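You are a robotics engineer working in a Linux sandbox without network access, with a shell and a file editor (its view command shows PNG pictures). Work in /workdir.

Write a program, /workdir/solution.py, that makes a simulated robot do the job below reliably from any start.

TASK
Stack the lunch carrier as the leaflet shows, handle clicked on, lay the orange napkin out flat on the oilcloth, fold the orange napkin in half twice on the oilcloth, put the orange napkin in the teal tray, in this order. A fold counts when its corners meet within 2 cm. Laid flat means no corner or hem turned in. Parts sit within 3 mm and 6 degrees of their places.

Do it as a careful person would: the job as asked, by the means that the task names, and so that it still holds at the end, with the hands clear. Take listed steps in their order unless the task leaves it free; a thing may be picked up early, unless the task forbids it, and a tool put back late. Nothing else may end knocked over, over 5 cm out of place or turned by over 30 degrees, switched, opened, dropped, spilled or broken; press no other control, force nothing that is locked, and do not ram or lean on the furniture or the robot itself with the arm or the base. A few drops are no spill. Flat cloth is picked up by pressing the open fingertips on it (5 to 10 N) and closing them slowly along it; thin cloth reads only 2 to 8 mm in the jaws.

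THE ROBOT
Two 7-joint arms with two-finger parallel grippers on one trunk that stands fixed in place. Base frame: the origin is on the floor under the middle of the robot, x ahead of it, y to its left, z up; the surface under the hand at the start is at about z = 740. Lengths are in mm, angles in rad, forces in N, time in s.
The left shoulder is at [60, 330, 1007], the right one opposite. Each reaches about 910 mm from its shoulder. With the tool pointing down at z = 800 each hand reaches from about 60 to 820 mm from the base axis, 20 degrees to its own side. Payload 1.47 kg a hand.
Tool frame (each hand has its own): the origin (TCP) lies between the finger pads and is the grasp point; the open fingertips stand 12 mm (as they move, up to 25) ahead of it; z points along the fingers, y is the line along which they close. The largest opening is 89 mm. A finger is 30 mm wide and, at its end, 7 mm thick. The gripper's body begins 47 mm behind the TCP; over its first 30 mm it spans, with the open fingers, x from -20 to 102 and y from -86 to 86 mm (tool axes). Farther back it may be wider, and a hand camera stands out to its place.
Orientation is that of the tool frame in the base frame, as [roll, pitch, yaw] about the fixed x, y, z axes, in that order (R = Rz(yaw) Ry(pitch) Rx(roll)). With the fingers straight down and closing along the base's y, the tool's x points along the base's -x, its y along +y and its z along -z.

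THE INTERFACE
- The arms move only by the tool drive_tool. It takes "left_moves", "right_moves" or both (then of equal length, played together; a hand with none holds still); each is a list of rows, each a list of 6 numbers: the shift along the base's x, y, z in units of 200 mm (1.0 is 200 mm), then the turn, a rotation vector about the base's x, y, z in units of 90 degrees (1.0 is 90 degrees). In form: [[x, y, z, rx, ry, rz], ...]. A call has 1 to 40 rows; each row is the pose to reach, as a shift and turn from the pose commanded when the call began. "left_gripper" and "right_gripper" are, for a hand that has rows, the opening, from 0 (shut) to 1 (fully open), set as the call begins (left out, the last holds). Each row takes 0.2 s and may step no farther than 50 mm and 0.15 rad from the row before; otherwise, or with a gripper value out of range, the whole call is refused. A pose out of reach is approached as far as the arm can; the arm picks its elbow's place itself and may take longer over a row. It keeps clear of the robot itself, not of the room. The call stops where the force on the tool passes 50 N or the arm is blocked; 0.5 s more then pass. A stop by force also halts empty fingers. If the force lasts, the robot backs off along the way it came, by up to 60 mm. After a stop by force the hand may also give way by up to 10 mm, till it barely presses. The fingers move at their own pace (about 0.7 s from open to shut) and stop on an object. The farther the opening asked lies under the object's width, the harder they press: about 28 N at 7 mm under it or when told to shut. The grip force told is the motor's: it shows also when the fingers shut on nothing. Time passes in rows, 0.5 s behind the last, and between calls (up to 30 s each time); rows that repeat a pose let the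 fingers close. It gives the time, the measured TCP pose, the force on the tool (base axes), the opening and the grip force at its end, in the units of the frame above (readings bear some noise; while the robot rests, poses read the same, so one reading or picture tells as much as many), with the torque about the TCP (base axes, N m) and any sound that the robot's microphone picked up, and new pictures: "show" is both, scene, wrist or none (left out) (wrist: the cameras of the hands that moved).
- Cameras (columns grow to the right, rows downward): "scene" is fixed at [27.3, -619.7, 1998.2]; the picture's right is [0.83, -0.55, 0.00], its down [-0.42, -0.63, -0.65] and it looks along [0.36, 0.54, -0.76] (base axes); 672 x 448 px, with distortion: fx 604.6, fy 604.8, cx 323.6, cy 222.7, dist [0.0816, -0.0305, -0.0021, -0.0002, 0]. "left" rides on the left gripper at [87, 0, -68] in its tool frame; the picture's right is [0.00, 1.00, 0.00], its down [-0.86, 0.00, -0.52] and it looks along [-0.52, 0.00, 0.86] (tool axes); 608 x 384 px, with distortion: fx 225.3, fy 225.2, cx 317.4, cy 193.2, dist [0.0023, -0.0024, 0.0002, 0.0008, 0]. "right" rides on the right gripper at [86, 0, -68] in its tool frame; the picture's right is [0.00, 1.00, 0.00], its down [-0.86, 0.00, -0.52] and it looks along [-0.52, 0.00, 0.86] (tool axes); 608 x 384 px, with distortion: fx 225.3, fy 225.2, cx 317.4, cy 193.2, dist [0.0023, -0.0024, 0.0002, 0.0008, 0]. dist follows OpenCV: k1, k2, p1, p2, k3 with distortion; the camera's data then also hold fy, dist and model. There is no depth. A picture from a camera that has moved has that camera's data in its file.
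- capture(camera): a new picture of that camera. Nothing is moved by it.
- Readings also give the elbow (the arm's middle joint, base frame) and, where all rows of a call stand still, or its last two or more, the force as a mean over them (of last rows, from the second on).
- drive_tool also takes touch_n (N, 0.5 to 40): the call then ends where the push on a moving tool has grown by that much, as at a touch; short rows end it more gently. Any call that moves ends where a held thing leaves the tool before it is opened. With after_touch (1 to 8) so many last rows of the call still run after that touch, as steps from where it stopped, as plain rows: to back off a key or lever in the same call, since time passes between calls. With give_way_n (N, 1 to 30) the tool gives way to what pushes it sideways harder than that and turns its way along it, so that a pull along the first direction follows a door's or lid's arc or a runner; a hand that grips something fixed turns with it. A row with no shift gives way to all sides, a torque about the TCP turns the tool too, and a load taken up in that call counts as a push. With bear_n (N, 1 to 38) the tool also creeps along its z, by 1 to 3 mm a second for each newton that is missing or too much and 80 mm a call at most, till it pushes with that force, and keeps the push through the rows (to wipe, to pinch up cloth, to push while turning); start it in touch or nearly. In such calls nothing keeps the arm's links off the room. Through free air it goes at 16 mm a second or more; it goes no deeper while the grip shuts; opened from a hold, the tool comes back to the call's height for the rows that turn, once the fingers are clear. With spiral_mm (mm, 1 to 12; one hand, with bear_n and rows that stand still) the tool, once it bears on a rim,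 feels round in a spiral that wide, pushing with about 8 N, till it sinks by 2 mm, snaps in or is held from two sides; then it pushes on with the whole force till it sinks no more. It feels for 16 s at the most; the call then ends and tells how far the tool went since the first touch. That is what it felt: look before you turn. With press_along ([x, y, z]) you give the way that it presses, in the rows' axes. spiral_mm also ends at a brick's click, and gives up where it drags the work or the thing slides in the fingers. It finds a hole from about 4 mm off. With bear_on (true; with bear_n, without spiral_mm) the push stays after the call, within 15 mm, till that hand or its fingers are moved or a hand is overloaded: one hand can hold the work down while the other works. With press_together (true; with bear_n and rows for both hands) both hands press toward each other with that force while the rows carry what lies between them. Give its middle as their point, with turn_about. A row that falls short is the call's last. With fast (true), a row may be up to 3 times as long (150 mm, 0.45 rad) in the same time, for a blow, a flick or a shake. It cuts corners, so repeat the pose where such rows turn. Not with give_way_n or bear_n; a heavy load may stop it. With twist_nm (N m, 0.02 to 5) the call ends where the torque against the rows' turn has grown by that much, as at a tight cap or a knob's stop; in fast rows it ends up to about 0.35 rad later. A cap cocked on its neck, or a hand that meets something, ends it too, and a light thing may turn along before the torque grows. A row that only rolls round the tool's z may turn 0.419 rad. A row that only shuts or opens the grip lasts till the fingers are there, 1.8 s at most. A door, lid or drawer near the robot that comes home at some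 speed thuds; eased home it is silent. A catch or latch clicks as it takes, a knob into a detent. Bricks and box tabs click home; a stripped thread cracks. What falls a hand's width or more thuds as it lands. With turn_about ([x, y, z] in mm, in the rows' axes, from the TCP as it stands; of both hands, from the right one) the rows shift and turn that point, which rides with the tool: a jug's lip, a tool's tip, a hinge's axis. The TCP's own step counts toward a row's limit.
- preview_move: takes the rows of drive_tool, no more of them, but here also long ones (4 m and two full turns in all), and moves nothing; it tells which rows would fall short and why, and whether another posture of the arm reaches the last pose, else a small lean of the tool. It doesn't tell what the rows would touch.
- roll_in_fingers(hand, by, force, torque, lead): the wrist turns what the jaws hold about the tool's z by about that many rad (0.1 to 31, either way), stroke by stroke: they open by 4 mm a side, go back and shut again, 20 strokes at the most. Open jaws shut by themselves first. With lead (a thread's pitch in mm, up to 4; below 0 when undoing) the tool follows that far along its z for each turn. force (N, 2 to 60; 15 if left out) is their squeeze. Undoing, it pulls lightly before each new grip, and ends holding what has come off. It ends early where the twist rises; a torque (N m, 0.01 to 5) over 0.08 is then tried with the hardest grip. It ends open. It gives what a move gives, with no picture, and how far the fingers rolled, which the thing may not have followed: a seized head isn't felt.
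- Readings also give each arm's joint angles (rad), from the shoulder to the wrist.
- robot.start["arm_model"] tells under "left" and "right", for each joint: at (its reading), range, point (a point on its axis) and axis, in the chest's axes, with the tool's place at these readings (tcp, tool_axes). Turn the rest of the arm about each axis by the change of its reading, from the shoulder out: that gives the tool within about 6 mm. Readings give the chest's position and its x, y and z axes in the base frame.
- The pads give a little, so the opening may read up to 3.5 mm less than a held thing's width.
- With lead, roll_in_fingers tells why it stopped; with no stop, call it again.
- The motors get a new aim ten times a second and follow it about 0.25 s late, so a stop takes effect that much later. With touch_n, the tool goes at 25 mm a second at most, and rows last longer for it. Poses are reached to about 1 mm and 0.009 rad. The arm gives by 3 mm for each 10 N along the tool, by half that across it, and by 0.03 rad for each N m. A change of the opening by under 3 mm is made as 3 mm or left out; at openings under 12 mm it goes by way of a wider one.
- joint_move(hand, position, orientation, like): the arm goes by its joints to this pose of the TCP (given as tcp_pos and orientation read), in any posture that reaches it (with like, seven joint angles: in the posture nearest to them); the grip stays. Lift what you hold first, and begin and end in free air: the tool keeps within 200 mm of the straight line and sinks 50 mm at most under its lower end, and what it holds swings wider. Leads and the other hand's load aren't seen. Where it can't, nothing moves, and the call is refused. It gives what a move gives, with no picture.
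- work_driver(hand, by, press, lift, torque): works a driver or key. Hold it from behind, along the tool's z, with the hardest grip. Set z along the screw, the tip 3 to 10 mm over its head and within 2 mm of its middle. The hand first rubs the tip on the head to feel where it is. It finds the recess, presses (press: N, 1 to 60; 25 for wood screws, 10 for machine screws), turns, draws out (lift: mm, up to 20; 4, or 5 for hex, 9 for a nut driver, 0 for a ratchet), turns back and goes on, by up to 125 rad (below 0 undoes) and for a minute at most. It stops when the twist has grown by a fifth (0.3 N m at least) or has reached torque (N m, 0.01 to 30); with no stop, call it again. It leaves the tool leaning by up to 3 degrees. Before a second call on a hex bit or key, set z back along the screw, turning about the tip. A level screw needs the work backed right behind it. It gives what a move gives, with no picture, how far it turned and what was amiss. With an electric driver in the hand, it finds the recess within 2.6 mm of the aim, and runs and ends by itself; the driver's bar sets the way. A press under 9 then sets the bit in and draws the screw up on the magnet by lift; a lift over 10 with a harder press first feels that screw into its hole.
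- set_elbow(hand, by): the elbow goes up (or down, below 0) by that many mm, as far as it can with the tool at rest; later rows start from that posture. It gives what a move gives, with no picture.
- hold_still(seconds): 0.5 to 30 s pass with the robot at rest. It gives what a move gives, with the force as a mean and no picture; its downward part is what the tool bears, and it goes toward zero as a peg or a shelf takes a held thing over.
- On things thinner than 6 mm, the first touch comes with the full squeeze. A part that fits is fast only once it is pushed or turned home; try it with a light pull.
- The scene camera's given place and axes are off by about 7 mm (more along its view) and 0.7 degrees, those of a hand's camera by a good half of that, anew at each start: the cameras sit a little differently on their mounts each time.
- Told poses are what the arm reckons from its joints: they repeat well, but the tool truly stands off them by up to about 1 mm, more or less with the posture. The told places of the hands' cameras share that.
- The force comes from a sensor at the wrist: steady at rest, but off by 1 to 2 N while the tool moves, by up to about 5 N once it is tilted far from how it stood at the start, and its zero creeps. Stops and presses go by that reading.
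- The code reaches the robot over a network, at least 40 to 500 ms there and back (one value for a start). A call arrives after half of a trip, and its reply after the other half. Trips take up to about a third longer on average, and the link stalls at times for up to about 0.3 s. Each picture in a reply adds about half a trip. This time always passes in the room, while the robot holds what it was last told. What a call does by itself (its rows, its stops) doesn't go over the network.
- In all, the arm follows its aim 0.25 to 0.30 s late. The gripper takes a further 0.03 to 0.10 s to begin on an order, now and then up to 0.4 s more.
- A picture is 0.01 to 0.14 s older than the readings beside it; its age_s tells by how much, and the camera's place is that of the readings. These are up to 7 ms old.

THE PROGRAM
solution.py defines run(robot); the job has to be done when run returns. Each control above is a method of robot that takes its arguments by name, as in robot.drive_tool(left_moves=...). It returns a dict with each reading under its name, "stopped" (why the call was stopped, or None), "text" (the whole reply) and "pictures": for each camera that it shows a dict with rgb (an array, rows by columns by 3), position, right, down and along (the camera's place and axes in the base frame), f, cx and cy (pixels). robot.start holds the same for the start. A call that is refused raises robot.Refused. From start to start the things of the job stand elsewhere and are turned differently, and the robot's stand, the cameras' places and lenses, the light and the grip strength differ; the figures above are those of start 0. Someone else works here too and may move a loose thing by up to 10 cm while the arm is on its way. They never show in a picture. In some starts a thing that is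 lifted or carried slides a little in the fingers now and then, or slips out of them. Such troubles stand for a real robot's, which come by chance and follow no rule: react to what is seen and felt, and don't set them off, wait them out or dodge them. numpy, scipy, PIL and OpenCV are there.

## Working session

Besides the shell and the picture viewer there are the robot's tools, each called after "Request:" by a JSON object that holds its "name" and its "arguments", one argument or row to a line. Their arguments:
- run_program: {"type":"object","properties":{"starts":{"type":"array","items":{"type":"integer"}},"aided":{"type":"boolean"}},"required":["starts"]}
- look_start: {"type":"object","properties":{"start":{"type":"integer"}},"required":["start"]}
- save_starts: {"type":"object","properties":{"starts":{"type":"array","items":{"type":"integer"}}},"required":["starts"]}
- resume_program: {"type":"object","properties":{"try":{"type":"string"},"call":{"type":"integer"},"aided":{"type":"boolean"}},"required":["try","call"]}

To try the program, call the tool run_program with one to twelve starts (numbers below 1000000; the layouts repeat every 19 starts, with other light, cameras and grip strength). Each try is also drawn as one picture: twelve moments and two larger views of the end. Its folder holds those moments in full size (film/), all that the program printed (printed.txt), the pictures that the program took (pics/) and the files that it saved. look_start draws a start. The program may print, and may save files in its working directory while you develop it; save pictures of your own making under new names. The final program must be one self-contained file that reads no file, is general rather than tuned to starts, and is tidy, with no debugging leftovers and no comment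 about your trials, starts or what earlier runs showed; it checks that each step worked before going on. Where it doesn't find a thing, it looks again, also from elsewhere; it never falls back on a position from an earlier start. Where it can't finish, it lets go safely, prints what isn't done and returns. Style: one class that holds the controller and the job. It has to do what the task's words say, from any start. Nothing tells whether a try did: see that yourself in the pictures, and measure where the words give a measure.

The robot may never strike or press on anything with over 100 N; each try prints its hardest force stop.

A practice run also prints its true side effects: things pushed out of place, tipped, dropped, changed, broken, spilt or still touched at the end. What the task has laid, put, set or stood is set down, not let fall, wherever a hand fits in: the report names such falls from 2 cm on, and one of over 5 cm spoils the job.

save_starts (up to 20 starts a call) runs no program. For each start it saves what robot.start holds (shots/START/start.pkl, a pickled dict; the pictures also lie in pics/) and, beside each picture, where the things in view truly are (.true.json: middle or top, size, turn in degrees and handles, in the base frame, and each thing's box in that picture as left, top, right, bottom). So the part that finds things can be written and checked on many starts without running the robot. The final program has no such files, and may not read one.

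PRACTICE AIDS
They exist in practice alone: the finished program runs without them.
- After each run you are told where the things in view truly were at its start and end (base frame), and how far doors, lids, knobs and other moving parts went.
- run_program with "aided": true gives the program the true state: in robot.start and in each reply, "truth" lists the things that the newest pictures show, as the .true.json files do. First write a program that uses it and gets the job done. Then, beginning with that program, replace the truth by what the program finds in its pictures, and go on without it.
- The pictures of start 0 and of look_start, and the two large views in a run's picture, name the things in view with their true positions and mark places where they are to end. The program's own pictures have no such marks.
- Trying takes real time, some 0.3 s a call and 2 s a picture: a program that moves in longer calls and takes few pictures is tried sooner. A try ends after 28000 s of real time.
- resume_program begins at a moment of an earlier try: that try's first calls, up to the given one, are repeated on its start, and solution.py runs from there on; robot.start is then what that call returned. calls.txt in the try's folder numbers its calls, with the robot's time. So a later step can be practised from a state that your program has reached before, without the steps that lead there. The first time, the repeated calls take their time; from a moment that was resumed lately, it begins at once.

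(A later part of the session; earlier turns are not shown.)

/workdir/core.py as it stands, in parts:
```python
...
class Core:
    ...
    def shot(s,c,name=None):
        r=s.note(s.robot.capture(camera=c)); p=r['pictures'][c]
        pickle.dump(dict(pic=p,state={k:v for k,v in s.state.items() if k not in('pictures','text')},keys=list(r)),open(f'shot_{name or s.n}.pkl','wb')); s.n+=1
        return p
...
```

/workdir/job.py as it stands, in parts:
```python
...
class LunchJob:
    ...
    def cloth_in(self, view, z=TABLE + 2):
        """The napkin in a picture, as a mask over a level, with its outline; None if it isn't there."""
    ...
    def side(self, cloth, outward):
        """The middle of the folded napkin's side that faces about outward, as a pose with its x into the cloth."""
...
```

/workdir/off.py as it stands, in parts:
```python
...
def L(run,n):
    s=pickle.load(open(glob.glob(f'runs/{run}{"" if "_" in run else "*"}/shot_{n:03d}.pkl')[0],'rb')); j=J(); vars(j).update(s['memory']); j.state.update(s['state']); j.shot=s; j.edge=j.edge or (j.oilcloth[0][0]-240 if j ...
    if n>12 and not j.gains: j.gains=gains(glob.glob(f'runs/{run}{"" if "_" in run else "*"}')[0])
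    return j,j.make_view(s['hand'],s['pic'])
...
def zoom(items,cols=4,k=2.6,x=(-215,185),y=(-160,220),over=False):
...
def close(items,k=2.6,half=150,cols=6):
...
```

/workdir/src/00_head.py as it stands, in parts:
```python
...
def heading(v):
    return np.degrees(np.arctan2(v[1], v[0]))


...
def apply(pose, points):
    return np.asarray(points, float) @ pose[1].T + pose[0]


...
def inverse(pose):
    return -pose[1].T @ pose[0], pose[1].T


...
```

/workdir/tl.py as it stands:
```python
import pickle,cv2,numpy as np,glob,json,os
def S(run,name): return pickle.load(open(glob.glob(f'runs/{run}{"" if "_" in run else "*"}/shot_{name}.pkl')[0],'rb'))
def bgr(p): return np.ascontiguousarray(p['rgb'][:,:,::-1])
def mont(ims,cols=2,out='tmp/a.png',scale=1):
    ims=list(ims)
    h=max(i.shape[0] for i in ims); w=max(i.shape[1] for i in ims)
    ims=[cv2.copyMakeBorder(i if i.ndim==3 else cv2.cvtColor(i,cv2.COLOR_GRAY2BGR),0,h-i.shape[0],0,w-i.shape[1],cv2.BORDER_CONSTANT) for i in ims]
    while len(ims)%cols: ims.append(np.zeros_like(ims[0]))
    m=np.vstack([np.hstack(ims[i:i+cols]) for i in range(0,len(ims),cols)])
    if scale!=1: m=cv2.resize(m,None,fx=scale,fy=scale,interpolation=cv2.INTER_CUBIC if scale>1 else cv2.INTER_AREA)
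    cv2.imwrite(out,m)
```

```bash
cd /workdir && cat off.py && cat dev.py && cat x_full.py && cat x_d1.py && cat build.py
```

```text
from tl import *
import subprocess,types,glob as G
open('job.py','w').write(''.join(open(f).read() for f in sorted(G.glob('src/*.py'))))
from job import *
np.set_printoptions(precision=2,suppress=True,linewidth=170)
def J(): return LunchJob(types.SimpleNamespace(start={}))
def VW(j,s,h):
    j.state.update(s['state']); return j.make_view(h,s['pic'])
def img(v): return np.ascontiguousarray(v.image[:,:,::-1]).clip(0,255).astype(np.uint8)
def calib(run):
    j=J(); si=[]
    for n in 'calL0 calL1 calL2 calR0 calR1 calR2 survey car red yel'.split():
        v=VW(j,S(run,n),LEFT if 'L' in n else RIGHT); r=j.camera_from_dots(v)
        if r: si.append((v,*r))
    j.solve_mounts(si); j.si=si; return j
import os
def cal(run):
    f=f'tmp/cal_{run}.pkl'
    if not os.path.exists(f):
        j=calib(run); pickle.dump((j.mount,j.oilcloth),open(f,'wb'))
    j=J(); j.mount,j.oilcloth=pickle.load(open(f,'rb')); return j
def over(j,v,pose,sh,half=90,k=3,centre=None,span=1.5):
    _,px,n,seen=j.trace(v,pose,sh); h=j.edge_hits(v,pose,sh,span)
    u=j.project(v,apply(pose,sh.edges[:,:3].mean(0)) if centre is None else centre); u=np.clip(u,0,[608,384]); x0,y0=int(u[0])-half,int(u[1])-half
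    im=cv2.copyMakeBorder(img(v),300,300,300,300,0)[y0+300:y0+300+2*half,x0+300:x0+300+2*half]
    im=cv2.resize(im,None,fx=k,fy=k,interpolation=cv2.INTER_CUBIC)
    for p,s,w in zip((px-[x0,y0]+.5)*k-.5,seen,h.weight):
        if s: cv2.circle(im,(int(round(p[0])),int(round(p[1]))),1,(0,255,0) if w>.5 else (255,0,255),-1)
    return im
RUNS=[f'007_start{k}' for k in (4,8,12,13,15,16,25,28)]
def TR(run): return pickle.load(open(f'runs/{run}/truth.pkl','rb'))
@lru_cache(None)
def gains(d):
    j=J()
    for n in range(12):
        if os.path.exists(f'{d}/shot_{n:03d}.pkl'):
            s=pickle.load(open(f'{d}/shot_{n:03d}.pkl','rb')); j.state.update(s['state']); j.make_view(s['hand'],s['pic'])
    return j.gains
def L(run,n):
    s=pickle.load(open(glob.glob(f'runs/{run}{"" if "_" in run else "*"}/shot_{n:03d}.pkl')[0],'rb')); j=J(); vars(j).update(s['memory']); j.state.update(s['state']); j.shot=s; j.edge=j.edge or (j.oilcloth[0][0]-240 if j.oilcloth else 300)
    if n>12 and not j.gains: j.gains=gains(glob.glob(f'runs/{run}{"" if "_" in run else "*"}')[0])
    return j,j.make_view(s['hand'],s['pic'])
def film(run,ns,cols=3,scale=1,**k):
    ims=[]
    for n in ns:
        j,v=L(run,n); im=bgr(j.shot['pic']); cv2.putText(im,f"{n} {v.hand[0]} {j.shot['who'][-40:]}",(5,378),0,0.5,(0,0,255),1); ims.append(im)
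    mont(ims,cols,scale=scale,**k)
def top(j,v,x=(280,800),y=(-60,660),outline=True,truth=True,z=TABLE+2):
    spots,col,seen=j.top_view(v,z)
    a=np.ascontiguousarray(col[...,::-1].clip(0,255).astype(np.uint8))
    c=j.cloth_in(v) if outline else None
    if c:
        for p in c.outline[::2]: a[int((p[0]-280)/2),int((p[1]+460)/2)]=(255,0,0)
    a=np.ascontiguousarray(a[(x[0]-280)//2:(x[1]-280)//2,(y[0]+460)//2:(y[1]+460)//2][::-1,::-1])
    t={t['name']:t for t in j.shot.get('truth') or []}.get('orange napkin')
    if truth and t:
        for k,p in enumerate(t['own_corners']):
            u=(int((y[1]-p[1])/2),int((x[1]-p[0])/2)); cv2.circle(a,u,3,(0,255,0),1); cv2.putText(a,str(k),(u[0]+3,u[1]-3),0,0.4,(0,80,0),1)
    return a
def shots(run,key=''):
    out=[]
    for f in sorted(glob.glob(f'runs/{run}/shot_*.pkl')):
        if key in pickle.load(open(f,'rb'))['who']: out.append(int(f[-7:-4]))
    return out
def tops(runs,key,cols=None,scale=1,skip=0,**k):
    rows=[[top(*L(r,n),**k) for n in shots(r,key)[skip:]] for r in runs]
    w=cols or max(map(len,rows)); ims=[]
    for row in rows: ims+=row+[np.zeros((1,1,3),np.uint8)]*(-len(row)%w)
    mont(ims,w,scale=scale)
def crops(run,ns,cols=4,box=(170,130,440,330),scale=1.6):
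    ims=[]
    for n in ns:
        j,v=L(run,n); im=np.ascontiguousarray(bgr(j.shot['pic'])[box[1]:box[3],box[0]:box[2]]); cv2.putText(im,f"{n}{v.hand[0]}",(3,12),0,0.4,(255,0,0),1); ims.append(im)
    mont(ims,cols,scale=scale)
def scenes(run,ns=None,cols=3,box=(130,60,400,330),scale=2):
    fs=sorted(glob.glob(f'runs/{run}/pics/*scene.png')); fs=fs if ns is None else [fs[n] for n in ns]
    mont([cv2.imread(f)[box[1]:box[3],box[0]:box[2]] for f in fs],cols,scale=scale)
def parse(j,v,x=(280,780),y=(20,560),k=1.5,z=TABLE+2,label=''):
    sp=grid(np.arange(x[1],x[0],-2/k),np.arange(y[1],y[0],-2/k),z); col,_=j.colours(v,sp); a=np.ascontiguousarray(col[...,::-1].clip(0,255).astype(np.uint8))
    P=lambda p:(int(round((y[1]-p[1])*k/2)),int(round((x[1]-p[0])*k/2)))
    c=j.cloth_in(v,z)
    if c:
        for p in c.outline[::2]: cv2.circle(a,P(p),0,(255,0,0))
        for n,f in enumerate(j.facets(c)):
            for (i,m),s in f.items():
                cv2.circle(a,P(s[0]),2,(0,0,0),-1)
                for key in ((i+1,m),(i,m+1)):
                    if key in f: cv2.line(a,P(s[0]),P(f[key][0]),[(0,0,0),(160,0,0),(0,120,0),(160,0,160)][n%4])
        for h in j.hems(c):
            cv2.polylines(a,[np.array([P(p) for p in h.points])],False,(255,0,255) if h.true>0.7 else (0,0,255),2 if h.true>0.4 else 1)
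            for e,ok in zip((0,-1),h.corners):
                if ok>0.5: cv2.circle(a,P(h.points[e]),5,(255,0,255),1)
    t={t['name']:t for t in j.shot.get('truth') or []}.get('orange napkin')
    for n,p in enumerate(t['own_corners'] if t else []): cv2.circle(a,P(p),2,(0,255,0) if p[2]<743 else (255,255,0),-1)
    cv2.putText(a,label+('' if c and c.whole else ' cut'),(3,12),0,0.45,(255,255,255),1)
    return a
def seq(runs,key='see_napkin',cols=9,k=0.8,skip=0,upto=99,x=(280,760),y=(-210,330)):
    ims=[]
    for r in runs:
        ns=shots(r,key); ns=[n for n in ns if n+1 not in ns or L(r,n+1)[0].state['time_s']-L(r,n)[0].state['time_s']>15][skip:upto]; row=[]
        for n in ns:
            j,v=L(r,n); oy=j.oilcloth[0][1]; ox=j.oilcloth[0][0]-540; a=parse(j,v,x=(x[0]+ox,x[1]+ox),y=(oy+y[0],oy+y[1]),k=k,label=f'{r[9:]}:{n} {getattr(j,"kind","")[:5]}'); row.append(a)
        ims+=row+[np.zeros((1,1,3),np.uint8)]*(-len(row)%cols)
    mont(ims,cols)
def zoom(items,cols=4,k=2.6,x=(-215,185),y=(-160,220),over=False):
    ims=[]
    for r,n in items:
        j,v=L(r,n); O=j.oilcloth[0]; xx=(O[0]+x[0],O[0]+x[1]); yy=(O[1]+y[0],O[1]+y[1])
        if over: ims.append(parse(j,v,x=xx,y=yy,k=k,label=f'{r}:{n}')); continue
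        v.image=j.shot['pic']['rgb'].astype(np.float32)
        sp=grid(np.arange(xx[1],xx[0],-2/k),np.arange(yy[1],yy[0],-2/k),TABLE+2); col,_=j.colours(v,sp); a=np.ascontiguousarray((1.25*col[...,::-1]).clip(0,255).astype(np.uint8))
        t={t['name']:t for t in j.shot.get('truth') or []}.get('orange napkin')
        for p in t['own_corners'] if t else []: cv2.circle(a,(int((yy[1]-p[1])*k/2),int((xx[1]-p[0])*k/2)),2,(0,255,0) if p[2]<742 else (255,255,0),-1)
        cv2.putText(a,f'{r}:{n} {getattr(j,"kind","")} {getattr(j,"note","")}',(3,12),0,0.45,(255,255,255),1); ims.append(a)
    mont(ims,cols)
def recs(run):
    out=[]
    for l in open(f'runs/{run}/log.txt'):
        if ' REC ' in l:
            p=[x.strip() for x in l.split(' REC ')[1].split('|')]; out.append(dict(run=run,tag=p[0],kind=p[1],note=p[2],open=float(p[3].split()[1]),shot=int(p[4].split()[1])))
    return out
def after(r):
    """the last picture of the look that follows a record"""
    n=r['shot']; t=L(r['run'],n)[0].state['time_s']
    while os.path.exists(f"runs/{r['run']}/shot_{n+1:03d}.pkl") and L(r['run'],n+1)[0].state['time_s']-t<9: n+=1
    return n
def tiles(rs,cols=6,k=1.6,x=(-235,175),y=(-165,225),name='tmp/a.png'):
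    ims=[]
    for r in rs:
        if r is None: ims.append(np.zeros((1,1,3),np.uint8)); continue
        j,v=L(r['run'],after(r)); O=j.oilcloth[0]; xx=(O[0]+x[0],O[0]+x[1]); yy=(O[1]+y[0],O[1]+y[1])
        v.image=j.shot['pic']['rgb'].astype(np.float32)
        sp=grid(np.arange(xx[1],xx[0],-2/k),np.arange(yy[1],yy[0],-2/k),TABLE+2); col,_=j.colours(v,sp); col*=150/np.percentile(col[...,0],80); a=np.ascontiguousarray((1.15*col[...,::-1]).clip(0,255).astype(np.uint8))
        t={t['name']:t for t in j.shot.get('truth') or []}.get('orange napkin')
        for p in t['own_corners'] if t else []: cv2.circle(a,(int((yy[1]-p[1])*k/2),int((xx[1]-p[0])*k/2)),2,(0,255,0) if p[2]<742 else (255,255,0),-1)
        cv2.putText(a,f"{r['run'][9:]}:{r['tag']} {r['open']} {r['kind'][-12:]} {r['note'][:18]}",(2,11),0,0.38,(255,255,255),1); ims.append(a)
    mont(ims,cols)
def allrecs(n): return [r for d in sorted(glob.glob(f'runs/{n}_*')) for r in recs(d[5:])]
def close(items,k=2.6,half=150,cols=6):
    ims=[]
    for r,n in items:
        j,v=L(r,n); t={t['name']:t for t in j.shot.get('truth') or []}.get('orange napkin'); m=np.array(t['centre']) if t else j.napkin
        v.image=j.shot['pic']['rgb'].astype(np.float32); xx=(m[0]-half,m[0]+half); yy=(m[1]-half,m[1]+half)
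        sp=grid(np.arange(xx[1],xx[0],-2/k),np.arange(yy[1],yy[0],-2/k),TABLE+5); col,_=j.colours(v,sp); a=np.ascontiguousarray((1.2*col[...,::-1]).clip(0,255).astype(np.uint8))
        for p in t['own_corners'] if t else []: cv2.circle(a,(int((yy[1]-p[1])*k/2),int((xx[1]-p[0])*k/2)),2,(0,255,0) if p[2]<743 else (255,255,0),-1)
        cv2.putText(a,f'{r}:{n}',(3,12),0,0.45,(255,255,255),1); ims.append(a)
    mont(ims,min(cols,len(ims)))
def story(r,wrist=(),scene=slice(None),cols=4,box=(150,100,330,235),k=2.4):
    ims=[]
    for f in sorted(glob.glob(f'runs/{r}/pics/*scene.png'))[scene]: ims.append(cv2.resize(cv2.imread(f)[box[1]:box[3],box[0]:box[2]],None,fx=k,fy=k,interpolation=cv2.INTER_CUBIC))
    for n in wrist:
        j,v=L(r,n); ims.append(cv2.resize(bgr(j.shot['pic'])[90:360,130:490],None,fx=1.2,fy=1.2,interpolation=cv2.INTER_CUBIC))
    mont(ims,cols)

# ======================================================== development hooks
import pickle, time, traceback
np.set_printoptions(precision=1, suppress=True, linewidth=170)
class Dev(LunchJob):
    count = 0
    def __init__(self, robot):
        super().__init__(robot); self.logf = open('log.txt', 'w'); self.T = {}; self.calls = 0; self.tag = ''
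        self.note_truth(robot.start)
        if MEM:
            import base64
            m, st = pickle.loads(base64.b64decode(MEM)); m.pop('clicked', 0); vars(self).update(m); self.state = {**st, **robot.start}; self.count = 0
    def note_truth(self, r):
        self.T.update({t['name']: t for t in r.get('truth') or []})
    def log(self, *a):
        print(f"[{self.state['time_s']:.0f}]", *a, file=self.logf, flush=True)
    def memory(self):
        return {k: v for k, v in vars(self).items() if k not in ('robot', 'state', 'logf') and not callable(v)}
    def look(self, hand):
        r = self.robot.capture(camera=hand); self.note_truth(r); pic = r['pictures'][hand]
        who = '/'.join(f.name for f in traceback.extract_stack()[-4:-1])
        pickle.dump(dict(pic=pic, hand=hand, who=who, memory=self.memory(), truth=r.get('truth'), state={k: v for k, v in self.state.items() if k not in ('pictures', 'text', 'truth')}), open(f'shot_{self.count:03d}.pkl', 'wb'))
        self.log(f'LOOK {self.count:03d}', hand, who); self.count += 1
        return self.make_view(hand, pic)
    def scene(self):
        r = self.robot.capture(camera='scene'); self.note_truth(r); return r
    def drive(self, **a):
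        s = super().drive(**a); t = self.state
        who = '/'.join([f.name for f in traceback.extract_stack()[:-1] if f.name not in ('move', 'move_both', 'go', 'drive', 'lead')][-2:])
        for h in (LEFT, RIGHT):
            if h + '_moves' in a:
                self.log(who, h[0], len(a[h + '_moves']), self.pose(h)[0], 'F', self.force(h), 'gap', self.gap(h), {k: v for k, v in a.items() if not k.endswith(('moves', 'gripper'))} or '', 'STOP ' + s.split('hand):')[-1][:60] if s else '', 'j', '[' + ' '.join('%.3f' % a for a in t[h + '_joint angles']) + ']', 'q', np.array(Rotation.from_matrix(self.pose(h)[1]).as_rotvec()).round(3).tolist())
        extra = [l for l in t['text'].splitlines() if not l.startswith(('time_s', 'left_', 'right_', 'chest', 'left joints allow', 'right joints allow', 'stopped in row'))]
        if extra: self.log('   text:', ' | '.join(extra)[:400])
        return s
    def can_follow(self, goals, other_way=False):
        ok = super().can_follow(goals, other_way)
        if not ok or len(goals) > 1: self.log('   preview', ok, self.kind, self.preview[:330].replace('\n', ' | '))
        return ok
    def unwind(self, hand, pose):
        a = np.array(self.state[hand + '_joint angles']); super().unwind(hand, pose); b = np.array(self.state[hand + '_joint angles'])
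        if abs(a - b).max() > 0.01: self.log('   rearrange', hand, a, b, self.state['stopped'], 'err %.0f' % self.error(hand, pose))
    def gauge(self, hand, views, freedom):
        h = self.held[hand]; old = h.pose
        try: super().gauge(hand, views, freedom)
        finally:
            d = chain(inverse(old), h.pose); self.log('   gauge', h.name, d[0], np.degrees(Rotation.from_matrix(d[1]).as_rotvec()), 'support %.2f' % self.support(views, chain(self.pose(hand), h.pose), SHAPES[h.name], 2))
    def spot(self, name, view):
        ok = super().spot(name, view); p = self.parts.get(name)
        self.log('   spot', name, ok, *((p[0], '%.1f' % heading(p[1][:, 0]), p[1][:, 2]) if ok else ()))
        return ok
    def tell(self, *names):
        for n in names:
            t = self.T.get(n); print(n, t and (t.get('centre'), t.get('yaw'), t.get('tilt'), t.get('foot_top_z')))
    def track(self, name, view, *a):
        ok = super().track(name, view, *a); p = self.parts[name]; v = self.past_load(view); o = self.shape_of(name)
        self.log('   track', name, ok, p[0], '%.1f' % heading(p[1][:, 0]), 'support %.2f seen %d/%d' % (self.support([v], p, o), self.trace(v, p, o)[3].sum(), len(o.edges)))
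        return ok
    def guard(self, *steps):
        try:
            for step in steps: step()
        except RuntimeError as e:
            print('FAIL', e); self.log('FAIL', e)
    def nap(self, tag='', hand=None, say=True):
        if hand: self.look(hand)
        else: self.scene()
        t = self.T['orange napkin']; c = np.array(t['own_corners'])
        line = f"{tag} {c.astype(int).tolist()} open {t['lies_open']} top {t['top_z']:.0f} gaps {self.gap(LEFT)} {self.gap(RIGHT)}".replace(', ', ',')
        self.log('NAP', line)
        if say: print(line)
        return c
    def cheat(self):
        self.scene(); self.oilcloth = vec(*self.T['oilcloth']['top']), np.eye(3)
    def props(self):
        """obstacles from the truth, as if the carrier were finished"""
        self.scene()
        for n, t in ((CARRIER, 'lunch carrier'), (RED, 'red lunch pot'), (YELLOW, 'yellow lunch pot')):
            self.parts[n] = at_height(self.T[t]['centre'], TABLE), turn(UP, self.T[t]['yaw'] + 180)
        self.stack = [CARRIER, RED, YELLOW, LID, HANDLE, SPOON]
    note = ''; kind = ''
    def rub(self, slides, start, stop, force):
        super().rub(slides, start, stop, force)
        if stop == 0: self.note += ''.join(f" {h[0]}{self.gap(h)}/{np.degrees(np.arcsin(norm(self.tilt(self.pose(h))))):.0f}" for h in slides)
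    def record(self, tag):
        self.scene(); t = self.T['orange napkin']; c = np.array(t['own_corners'])
        self.log('REC', tag, '|', self.kind, '|', self.note, '| open', t['lies_open'], 'top %.0f' % t['top_z'], 'sides', norm(c - np.roll(c, -1, 0)).astype(int).tolist(), '| shot', self.count)
    def attempt(self, step):
        try: return step()
        except (RuntimeError, self.robot.Refused) as e:
            self.note += ' !' + str(e)[:60]; self.log('TROUBLE', e)
            if self.loud: print('Trouble', e)
    loud = True
    def gaps_between(self, tag):
        self.scene(); t = self.T['orange napkin']; c = np.array(t['own_corners'])
        d = sorted(int(norm(a - b)) for a, b in combinations(c, 2))
        line = f"{tag} {self.note} d {d} top {t['top_z']:.0f} open {t['lies_open']} {(c - self.oilcloth[0]).astype(int).tolist()}".replace(', ', ',')
        self.log('FOLD', line); self.note = ''; return line
def run(robot):
    j=Dev(robot); j.loud=False; out=[]; n=[0]
    def wrap_step(name,k):
        f=getattr(j,name)
        def g(c):
            if j.state['time_s']>LIMIT: raise KeyboardInterrupt
            j.note=''; j.kind=name
            try: j.attempt(lambda:f(c))
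            finally:
                if k is None: n[0]+=1; j.record(f'{n[0]}')
                else:
                    bad='!'*('!' in j.note); j.gaps_between(name); p=np.array(j.T['orange napkin']['own_corners']); d=sorted(norm(a-b) for a,b in combinations(p,2))[k]
                    out.append(f"{f'@{n[0]} '*(k==1)}{name[-3:]}:{d:.0f}{bad}"); n[0]=0
        setattr(j,name,g)
    if robot.start.get('truth'):
        for name,k in (('spread',None),('fold_first',1),('fold_second',5),('put_in_tray',5)): wrap_step(name,k)
    pr=j.progress
    def progress(c):
        r=pr(c); s=j.sheet(c); q=j.corners(c)
        j.log('SEEN',r,'share %.2f'%c.share,'flaw',s and round(s.flaw,1),norm(q-np.roll(q,1,0)),'shot',j.count-1); return r
    j.progress=progress
    sc=j.stack_carrier
    def stack(): sc(); out.append(f"carrier@{j.state['time_s']:.0f}{j.note}")
    j.stack_carrier=stack
    try: j.run()
    except KeyboardInterrupt: out.append(f'TIME @{n[0]}')
    except Exception as e: j.log('CRASH',traceback.format_exc()); out.append('crash '+repr(e)[:80])
    print(*out)
LIMIT=1400
def run(robot):
    j=Dev(robot); j.loud=True
    def cs(O):
        j.scene(); t=j.T['orange napkin']; c=np.array(t['own_corners']); return str((c-O).round().astype(int).tolist()).replace(', ',','),'d',sorted(int(norm(a-b)) for a,b in combinations(c,2)),t['top_z'],t['lies_open'],j.gap(LEFT)
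    sl=j.slide
    def slide(*a): sl(*a); print('slid',a[2],round(a[3]),*cs(vec(j.edge,0,TABLE)))
    j.slide=slide; cl=j.clamp
    def clamp(p,n): cl(p,n); print('clamped %.0f'%p.depth,p.lean,p.slant,p.tip,*cs(p.tip)); j.look(LEFT)
    j.clamp=clamp
    j.attempt(lambda:j.fold_second(j.see_napkin())); print('FOLD',*cs(j.oilcloth[0]))
    c=j.see_napkin(); print(j.progress(c))
    j.attempt(lambda:j.put_in_tray(c)); print('TRAY',*cs(j.tray[0]),j.T['lunch tray']['top'])
    print(j.progress(j.see_napkin()))
import glob,sys,pickle,base64
s=''.join(open(f).read() for f in sorted(glob.glob('src/*.py')))
open('job.py','w').write(s)
mem='MEM=None\n'
if len(sys.argv)>2:
    run,n=sys.argv[2],int(sys.argv[3]); sh=pickle.load(open(f'runs/{run}/shot_{n:03d}.pkl','rb'))
    mem='MEM=%r\n'%base64.b64encode(pickle.dumps((sh['memory'],sh['state'])))
    t=sh['state']['time_s']; print([l.strip() for l in open(f'runs/{run}/calls.txt') if 'capture' in l and 0<=float(l.split()[1])-t<3], sh['who'])
if len(sys.argv)>1: s+='\n'+open('dev.py').read()+mem+open(sys.argv[1]).read()
open('solution.py','w').write(s)
```

```bash
cd /workdir && cat t24.py | head -60; cat lg; ls runs | tail -14; cat rp.py
```

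```text
from off import *
rows=pickle.load(open('tmp/halves.pkl','rb')); last=None
for r,n in rows:
    j,v=L(r,n); t={t['name']:t for t in j.shot['truth']}['orange napkin']; c=np.array(t['own_corners'])
    if last is not None and abs(c-last).max()<4: continue
    last=c
    cl=j.cloth_in(v)
    if not cl or not cl.whole: continue
    q=j.corners(cl); s=norm(q-np.roll(q,1,0)); 
    ax=np.linalg.svd(cl.outline-cl.outline.mean(0),full_matrices=False)[2]
    pairs=sorted(combinations(range(4),2),key=lambda p:norm(c[p[0]]-c[p[1]]))[:2]
    e=[np.abs((c[a]-c[b])@np.array([ax[0],ax[1],UP]).T).round().astype(int).tolist() for a,b in pairs]
    d=[int(norm(c[a]-c[b])) for a,b in pairs]
    # nearest quad corner to each pair
    off=[round(float(max(norm(q[:,:2]-c[k][:2]).min() for k in p))) for p in pairs]
    mask=cv2.fillConvexPoly(np.zeros(cl.mask.shape,np.uint8),np.round((q-cl.spots[0,0])[:,1::-1]/2*16).astype(np.int32),1,shift=4)>0
    dist=[cv2.pointPolygonTest(q[:,:2].astype(np.float32),tuple(map(float,p[:2])),True) for p in cl.outline]
    print(r[:3],r[9:],n,'d',d,e,'sides',np.sort(s).round().astype(int),'share %.3f'%cl.share,'out/in %.0f %.0f'%(-min(dist),max(dist)),'sq',len(j.squares(cl)),[len(f) for f in j.facets(cl)][:2],j.is_folded(cl,1))
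#!/bin/bash
# lg run from to
grep -v "text: \(left\|right\) joints allow a turn about the tool's z of: \[[-0-9., ]*\]\( | right joints.*\]\)\?$" runs/$1/log.txt | awk -v a=${2:-0} -v b=${3:-99999} '{t=substr($1,2)+0} t>=a&&t<=b' | sed -e 's/  */ /g' -e 's/\[ /[/g' $( [ -z "$J" ] && echo '-e s/.j.\[.*$//' ) | cut -c1-${W:-200}
079_start55
079_start59
080_start71
080_start72
080_start73
080_start74
080_start75
080_start76
080_start77
080_start78
080_start79
080_start80
080_start81
080_start82
def rep(f,a,b):
    f=f if '/' in f or f.endswith('.py') else __import__('glob').glob(f'src/{f}*')[0]
    s=open(f).read(); assert s.count(a)==1,(f,a,s.count(a)); open(f,'w').write(s.replace(a,b))
def sub(f,a,b,new):
    f=f if '/' in f or f.endswith('.py') else __import__('glob').glob(f'src/{f}*')[0]
    s=open(f).read(); i=s.index(a); k=s.index(b,i) if b else len(s); open(f,'w').write(s[:i]+new+s[k:])
```

```bash
cd /workdir && for s in 71 73 74 75 77 78 79 80 81 82; do echo == $s; grep -E "SEEN [1-4]|FOLD" runs/080_start$s/log.txt | cut -c1-210; done
```

```text
== 71
[538] SEEN 1 share 0.98 flaw 5.2 [302.6 302.4 310.6 305.8] shot 49
[578] FOLD fold_first  r2.0/0 l2.0/1 d [4,19,301,303,312,314] top 757 open 0.5 [[-139,161,11],[-135,159,9],[-109,-151,1],[-108,-140,17]]
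[588] SEEN 2 share 0.51 flaw None [156.6 313.3 153.4 305.9] shot 50
[702] FOLD fold_second  d [2,3,3,21,22,23] top 757 open 0.26 [[34,10,8],[36,7,7],[36,10,8],[23,-8,3]]
[708] SEEN 3 share 0.26 flaw None [156.2 159.7 158.3 153.3] shot 54
[808] FOLD put_in_tray  d [4,4,8,17,21,24] top 760 open 0.25 [[78,245,12],[78,249,10],[76,244,16],[91,261,7]]
[818] SEEN 4 share 0.27 flaw None [155.4 159.9 164.5 162.5] shot 58
== 73
[483] SEEN 1 share 1.00 flaw 5.4 [303.5 305.4 318.2 309.4] shot 50
[519] FOLD fold_first  r3.6/15 l2.1/5 d [1,2,313,313,316,316] top 750 open 0.51 [[-108,-146,1],[-109,-146,1],[-145,167,1],[-143,165,1]]
[527] SEEN 2 share 0.51 flaw None [155.5 309.1 154.9 312.7] shot 51
[624] FOLD fold_second  d [1,3,4,5,5,6] top 754 open 0.26 [[40,67,3],[41,67,2],[37,70,2],[35,68,1]]
[629] SEEN 3 share 0.26 flaw None [156.5 157.9 157.9 153.4] shot 55
[713] FOLD put_in_tray  d [1,2,3,88,89,91] top 761 open 0.26 [[65,240,7],[64,239,6],[67,240,5],[130,302,4]]
[720] SEEN 4 share 0.26 flaw None [153.6 155.9 161.4 158.9] shot 59
== 74
[407] SEEN 1 share 1.00 flaw 3.9 [313.9 308.5 307.3 306.1] shot 44
[446] FOLD fold_first  r1.9/0 l2.4/0 d [3,4,311,313,313,315] top 751 open 0.5 [[-108,157,1],[-108,155,5],[-109,-157,4],[-106,-155,3]]
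[455] SEEN 2 share 0.51 flaw None [315.5 156.9 308.3 153.3] shot 45
[554] FOLD fold_second  d [2,3,4,5,5,7] top 753 open 0.26 [[43,0,1],[42,0,4],[44,0,5],[40,-4,6]]
[559] SEEN 3 share 0.26 flaw None [157.6 156.  157.2 154.2] shot 50
[652] FOLD put_in_tray  !it found no way there; nothing moved d [1,1,2,5,6,6] top 761 open 0.26 [[72,241,5],[73,240,6],[72,239,7],[78,242,8]]
[660] SEEN 4 share 0.26 flaw None [156.3 151.6 158.4 161.8] shot 55
== 75
[680] SEEN 1 share 1.01 flaw 2.7 [309.7 305.7 310.1 310.5] shot 57
[720] FOLD fold_first  r2.5/0 l2.5/0 d [5,5,309,313,314,318] top 752 open 0.51 [[-104,-163,2],[-104,-158,1],[-137,153,1],[-133,149,2]]
[730] SEEN 2 share 0.51 flaw None [151.2 317.  157.6 312.6] shot 58
[841] FOLD fold_second  d [1,11,11,11,16,16] top 755 open 0.27 [[40,6,6],[29,3,9],[42,-3,1],[42,-4,2]]
[848] SEEN 3 share 0.27 flaw None [155.3 156.1 159.2 162.2] shot 62
[947] FOLD put_in_tray  d [2,11,13,13,19,21] top 760 open 0.27 [[68,243,9],[80,242,14],[67,256,5],[67,254,5]]
[958] SEEN 4 share 0.27 flaw None [165.  157.2 160.3 160.5] shot 66
== 77
[842] SEEN 1 share 0.98 flaw 5.7 [309.2 304.3 304.7 301.7] shot 64
[873] FOLD fold_first  r1.9/0 l1.9/1 d [10,10,306,311,314,320] top 760 open 0.5 [[-108,-147,6],[-86,166,1],[-94,172,1],[-113,-138,5]]
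[882] SEEN 2 share 0.52 flaw None [316.1 156.3 308.2 157. ] shot 65
[978] FOLD fold_second  d [7,7,10,12,15,17] top 761 open 0.27 [[32,0,7],[38,-6,1],[43,0,2],[26,2,3]]
[984] SEEN 3 share 0.26 flaw None [157.4 157.8 155.5 158.2] shot 69
[1078] FOLD put_in_tray  !it found no way there; nothing moved d [4,8,13,17,17,20] top 763 open 0.27 [[78,241,8],[69,251,5],[62,247,6],[81,239,6]]
[1086] SEEN 4 share 0.27 flaw None [160.3 166.  160.9 153.8] shot 74
== 78
[878] SEEN 1 share 1.02 flaw 1.7 [313.1 306.5 313.2 312.4] shot 55
[920] FOLD fold_first  r2.5/0 l2.0/1 d [5,10,308,313,317,322] top 754 open 0.51 [[-99,-162,3],[-98,-157,1],[-140,157,1],[-143,147,1]]
[930] SEEN 2 share 0.52 flaw None [155.  319.9 155.5 309.7] shot 56
[1045] FOLD fold_second  d [2,8,10,11,13,16] top 755 open 0.27 [[43,13,1],[33,10,6],[47,3,1],[45,5,1]]
[1052] SEEN 3 share 0.26 flaw None [156.2 155.4 157.9 161.7] shot 60
[1153] FOLD put_in_tray  d [3,8,11,12,16,19] top 759 open 0.26 [[63,251,5],[73,248,11],[61,262,5],[62,259,5]]
[1164] SEEN 4 share 0.27 flaw None [161.7 157.4 159.4 158.8] shot 64
== 79
[556] SEEN 1 share 1.01 flaw 2.2 [307.1 306.4 314.  313.6] shot 48
[597] FOLD fold_first  r2.4/0 l1.9/1 d [3,19,304,307,316,319] top 756 open 0.5 [[-80,161,1],[-79,149,16],[-90,-157,2],[-89,-154,1]]
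[606] SEEN 2 share 0.51 flaw None [313.4 154.3 311.9 153. ] shot 49
[705] FOLD fold_second  d [4,4,4,4,4,7] top 758 open 0.26 [[44,-13,1],[40,-12,2],[47,-11,4],[43,-13,5]]
[711] SEEN 3 share 0.26 flaw None [158.7 157.1 156.8 153.5] shot 53
[800] FOLD put_in_tray  d [2,6,6,6,7,11] top 758 open 0.26 [[65,252,5],[67,249,10],[66,247,11],[72,245,10]]
[810] SEEN 4 share 0.26 flaw None [157.9 157.2 158.7 154.9] shot 57
== 80
[600] SEEN 1 share 1.00 flaw 2.4 [306.1 313.8 307.2 304.9] shot 62
[637] FOLD fold_first  r2.3/0 l2.1/1 d [1,3,312,312,313,313] top 748 open 0.51 [[-141,152,3],[-102,-158,2],[-102,-158,1],[-138,151,1]]
[645] SEEN 2 share 0.51 flaw None [157.  314.3 153.2 309.1] shot 63
[740] FOLD fold_second  d [1,3,3,3,4,4] top 757 open 0.26 [[36,4,3],[39,3,3],[38,2,4],[35,2,1]]
[746] SEEN 3 share 0.26 flaw None [155.7 157.7 157.8 153.9] shot 67
[829] FOLD put_in_tray  d [2,3,3,3,5,5] top 762 open 0.26 [[67,249,6],[65,247,7],[68,246,8],[69,250,5]]
[837] SEEN 4 share 0.26 flaw None [152.5 155.7 161.5 160.1] shot 71
== 81
[919] SEEN 1 share 0.97 flaw 3.9 [300.1 308.3 305.3 302.5] shot 65
[954] FOLD fold_first  r2.0/0 l2.3/0 d [7,23,295,300,313,319] top 765 open 0.49 [[-88,-165,1],[-106,134,15],[-100,153,3],[-84,-159,1]]
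[962] SEEN 2 share 0.50 flaw None [155.6 318.4 149.7 303.1] shot 66
[1056] FOLD fold_second  d [8,15,16,17,18,30] top 766 open 0.26 [[39,-6,17],[33,-10,13],[45,-12,2],[26,-17,25]]
[1061] SEEN 3 share 0.25 flaw None [153.1 156.8 153.7 154.5] shot 70
[1142] FOLD put_in_tray  d [7,11,13,14,15,24] top 767 open 0.26 [[73,244,21],[78,248,17],[68,252,9],[87,244,22]]
[1149] SEEN 4 share 0.27 flaw None [156.9 156.  163.3 156.1] shot 74
== 82
[539] SEEN 1 share 1.00 flaw 2.5 [311.2 308.9 304.6 310.8] shot 46
[580] FOLD fold_first  r2.1/0 l2.1/0 d [5,6,313,316,318,321] top 755 open 0.52 [[-75,176,1],[-78,171,4],[-77,-144,1],[-73,-141,1]]
[590] SEEN 2 share 0.52 flaw None [153.7 319.5 160.4 308.7] shot 47
[702] FOLD fold_second  d [4,5,6,7,9,10] top 752 open 0.26 [[45,0,1],[40,1,3],[47,3,6],[37,1,6]]
[709] SEEN 3 share 0.26 flaw None [159.7 155.9 158.  155.4] shot 51
[821] FOLD put_in_tray  !it found no way there; nothing moved d [5,6,6,7,11,12] top 758 open 0.27 [[68,244,5],[72,240,7],[67,239,10],[78,238,9]]
[832] SEEN 4 share 0.27 flaw None [155.6 158.8 161.2 155. ] shot 56
```

```bash
cd /workdir && python -c "
from off import *
zoom([('080_start71',49),('080_start71',50),('080_start81',65),('080_start81',66),('080_start79',48),('080_start79',49),('080_start77',64),('080_start77',65)],cols=4,k=2.4,x=(-200,190),y=(-180,210))
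"
```

```text
(no output)
```

View /workdir/tmp/a.png

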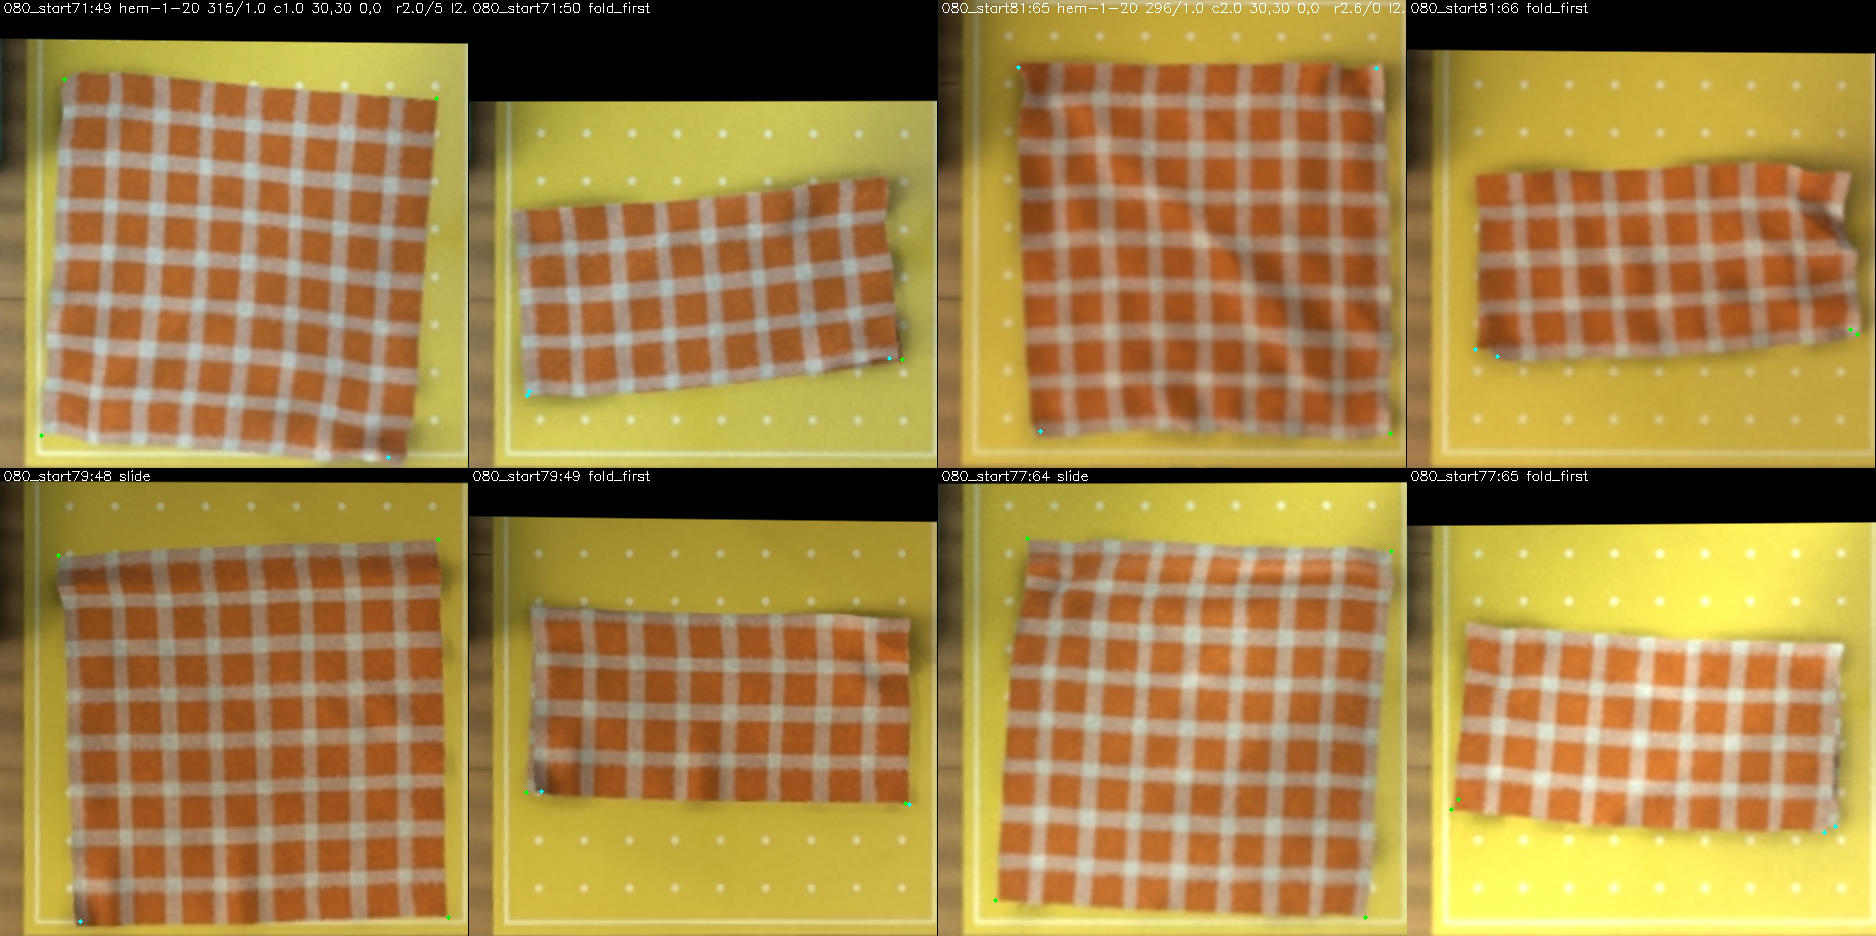

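```bash
cd /workdir && python -c "
from off import *
close([('080_start75',61),('080_start75',62),('080_start75',66),('080_start78',59),('080_start78',60),('080_start78',64),('080_start77',68),('080_start77',69),('080_start77',74),('080_start71',53),('080_start71',54),('080_start71',58)],k=1.8,half=175,cols=6)
for r,n in [('080_start75',61),('080_start78',59),('080_start77',68),('080_start71',53),('080_start82',50),('080_start74',49),('080_start80',66),('080_start79',52),('080_start73',54),('080_start81',69)]:
    j,v=L(r,n); c=j.cloth_in(v); t={t['name']:t for t in j.shot['truth']}['orange napkin']; p=np.array(t['own_corners']); e=j.side(c,X); m=j.side(c,-X)
    print(r,n,j.shot['who'][-30:],'far',apply(inverse(e),p).round().astype(int).tolist(),'head %.0f %.0f'%(heading(-e[1][:,0]),heading(m[1][:,0])),'near',apply(inverse(m),p).round().astype(int).tolist())
"
```

```text
080_start75 61 see_napkin/look_down/look_at far [[308, -84, -16], [302, -82, -18], [-3, -75, 1], [3, -72, 2]] head 9 9 near [[-8, 88, -16], [-2, 85, -18], [303, 78, 1], [297, 74, 2]]
080_start78 59 see_napkin/look_down/look_at far [[311, -79, -17], [305, -76, -19], [-4, -74, 1], [4, -78, 1]] head 9 9 near [[-8, 84, -17], [-3, 82, -19], [306, 76, 1], [298, 80, 1]]
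080_start77 68 see_napkin/look_down/look_at far [[314, -71, -15], [3, -72, 1], [-1, -79, 1], [307, -75, -7]] head 8 8 near [[-15, 80, -15], [296, 77, 1], [300, 84, 1], [-9, 84, -7]]
080_start71 53 see_napkin/look_down/look_at far [[3, -77, 10], [4, -73, 9], [303, -77, -25], [309, -75, 11]] head 9 9 near [[298, 77, 10], [297, 73, 9], [-2, 77, -25], [-8, 75, 11]]
080_start82 50 see_napkin/look_down/look_at far [[-5, -72, 1], [1, -75, 4], [308, -84, -17], [305, -83, -17]] head 9 9 near [[307, 64, 1], [301, 67, 4], [-6, 75, -17], [-3, 75, -17]]
080_start74 49 <genexpr>/look_down/look_at far [[1, -77, 1], [3, -77, 5], [304, -73, -22], [305, -68, -23]] head 6 7 near [[299, 76, 1], [297, 76, 5], [-4, 79, -22], [-4, 74, -23]]
080_start80 66 see_napkin/look_down/look_at far [[-1, -74, 3], [305, -76, -20], [304, -75, -23], [1, -72, 1]] head 9 9 near [[301, 71, 3], [-5, 75, -20], [-4, 74, -23], [299, 69, 1]]
080_start79 52 see_napkin/look_down/look_at far [[-3, -73, 1], [8, -72, 16], [307, -81, -22], [302, -80, -25]] head 8 7 near [[302, 73, 1], [291, 71, 16], [-8, 76, -22], [-3, 74, -25]]
080_start73 54 see_napkin/look_down/look_at far [[302, -79, -26], [302, -80, -24], [-1, -80, 1], [0, -78, 1]] head 9 9 near [[-6, 76, -26], [-5, 77, -24], [298, 75, 1], [297, 74, 1]]
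080_start81 69 see_napkin/look_down/look_at far [[303, -83, -22], [13, -73, 15], [-5, -67, 3], [297, -75, -23]] head 11 9 near [[-3, 74, -22], [286, 72, 15], [305, 66, 3], [2, 66, -23]]
```

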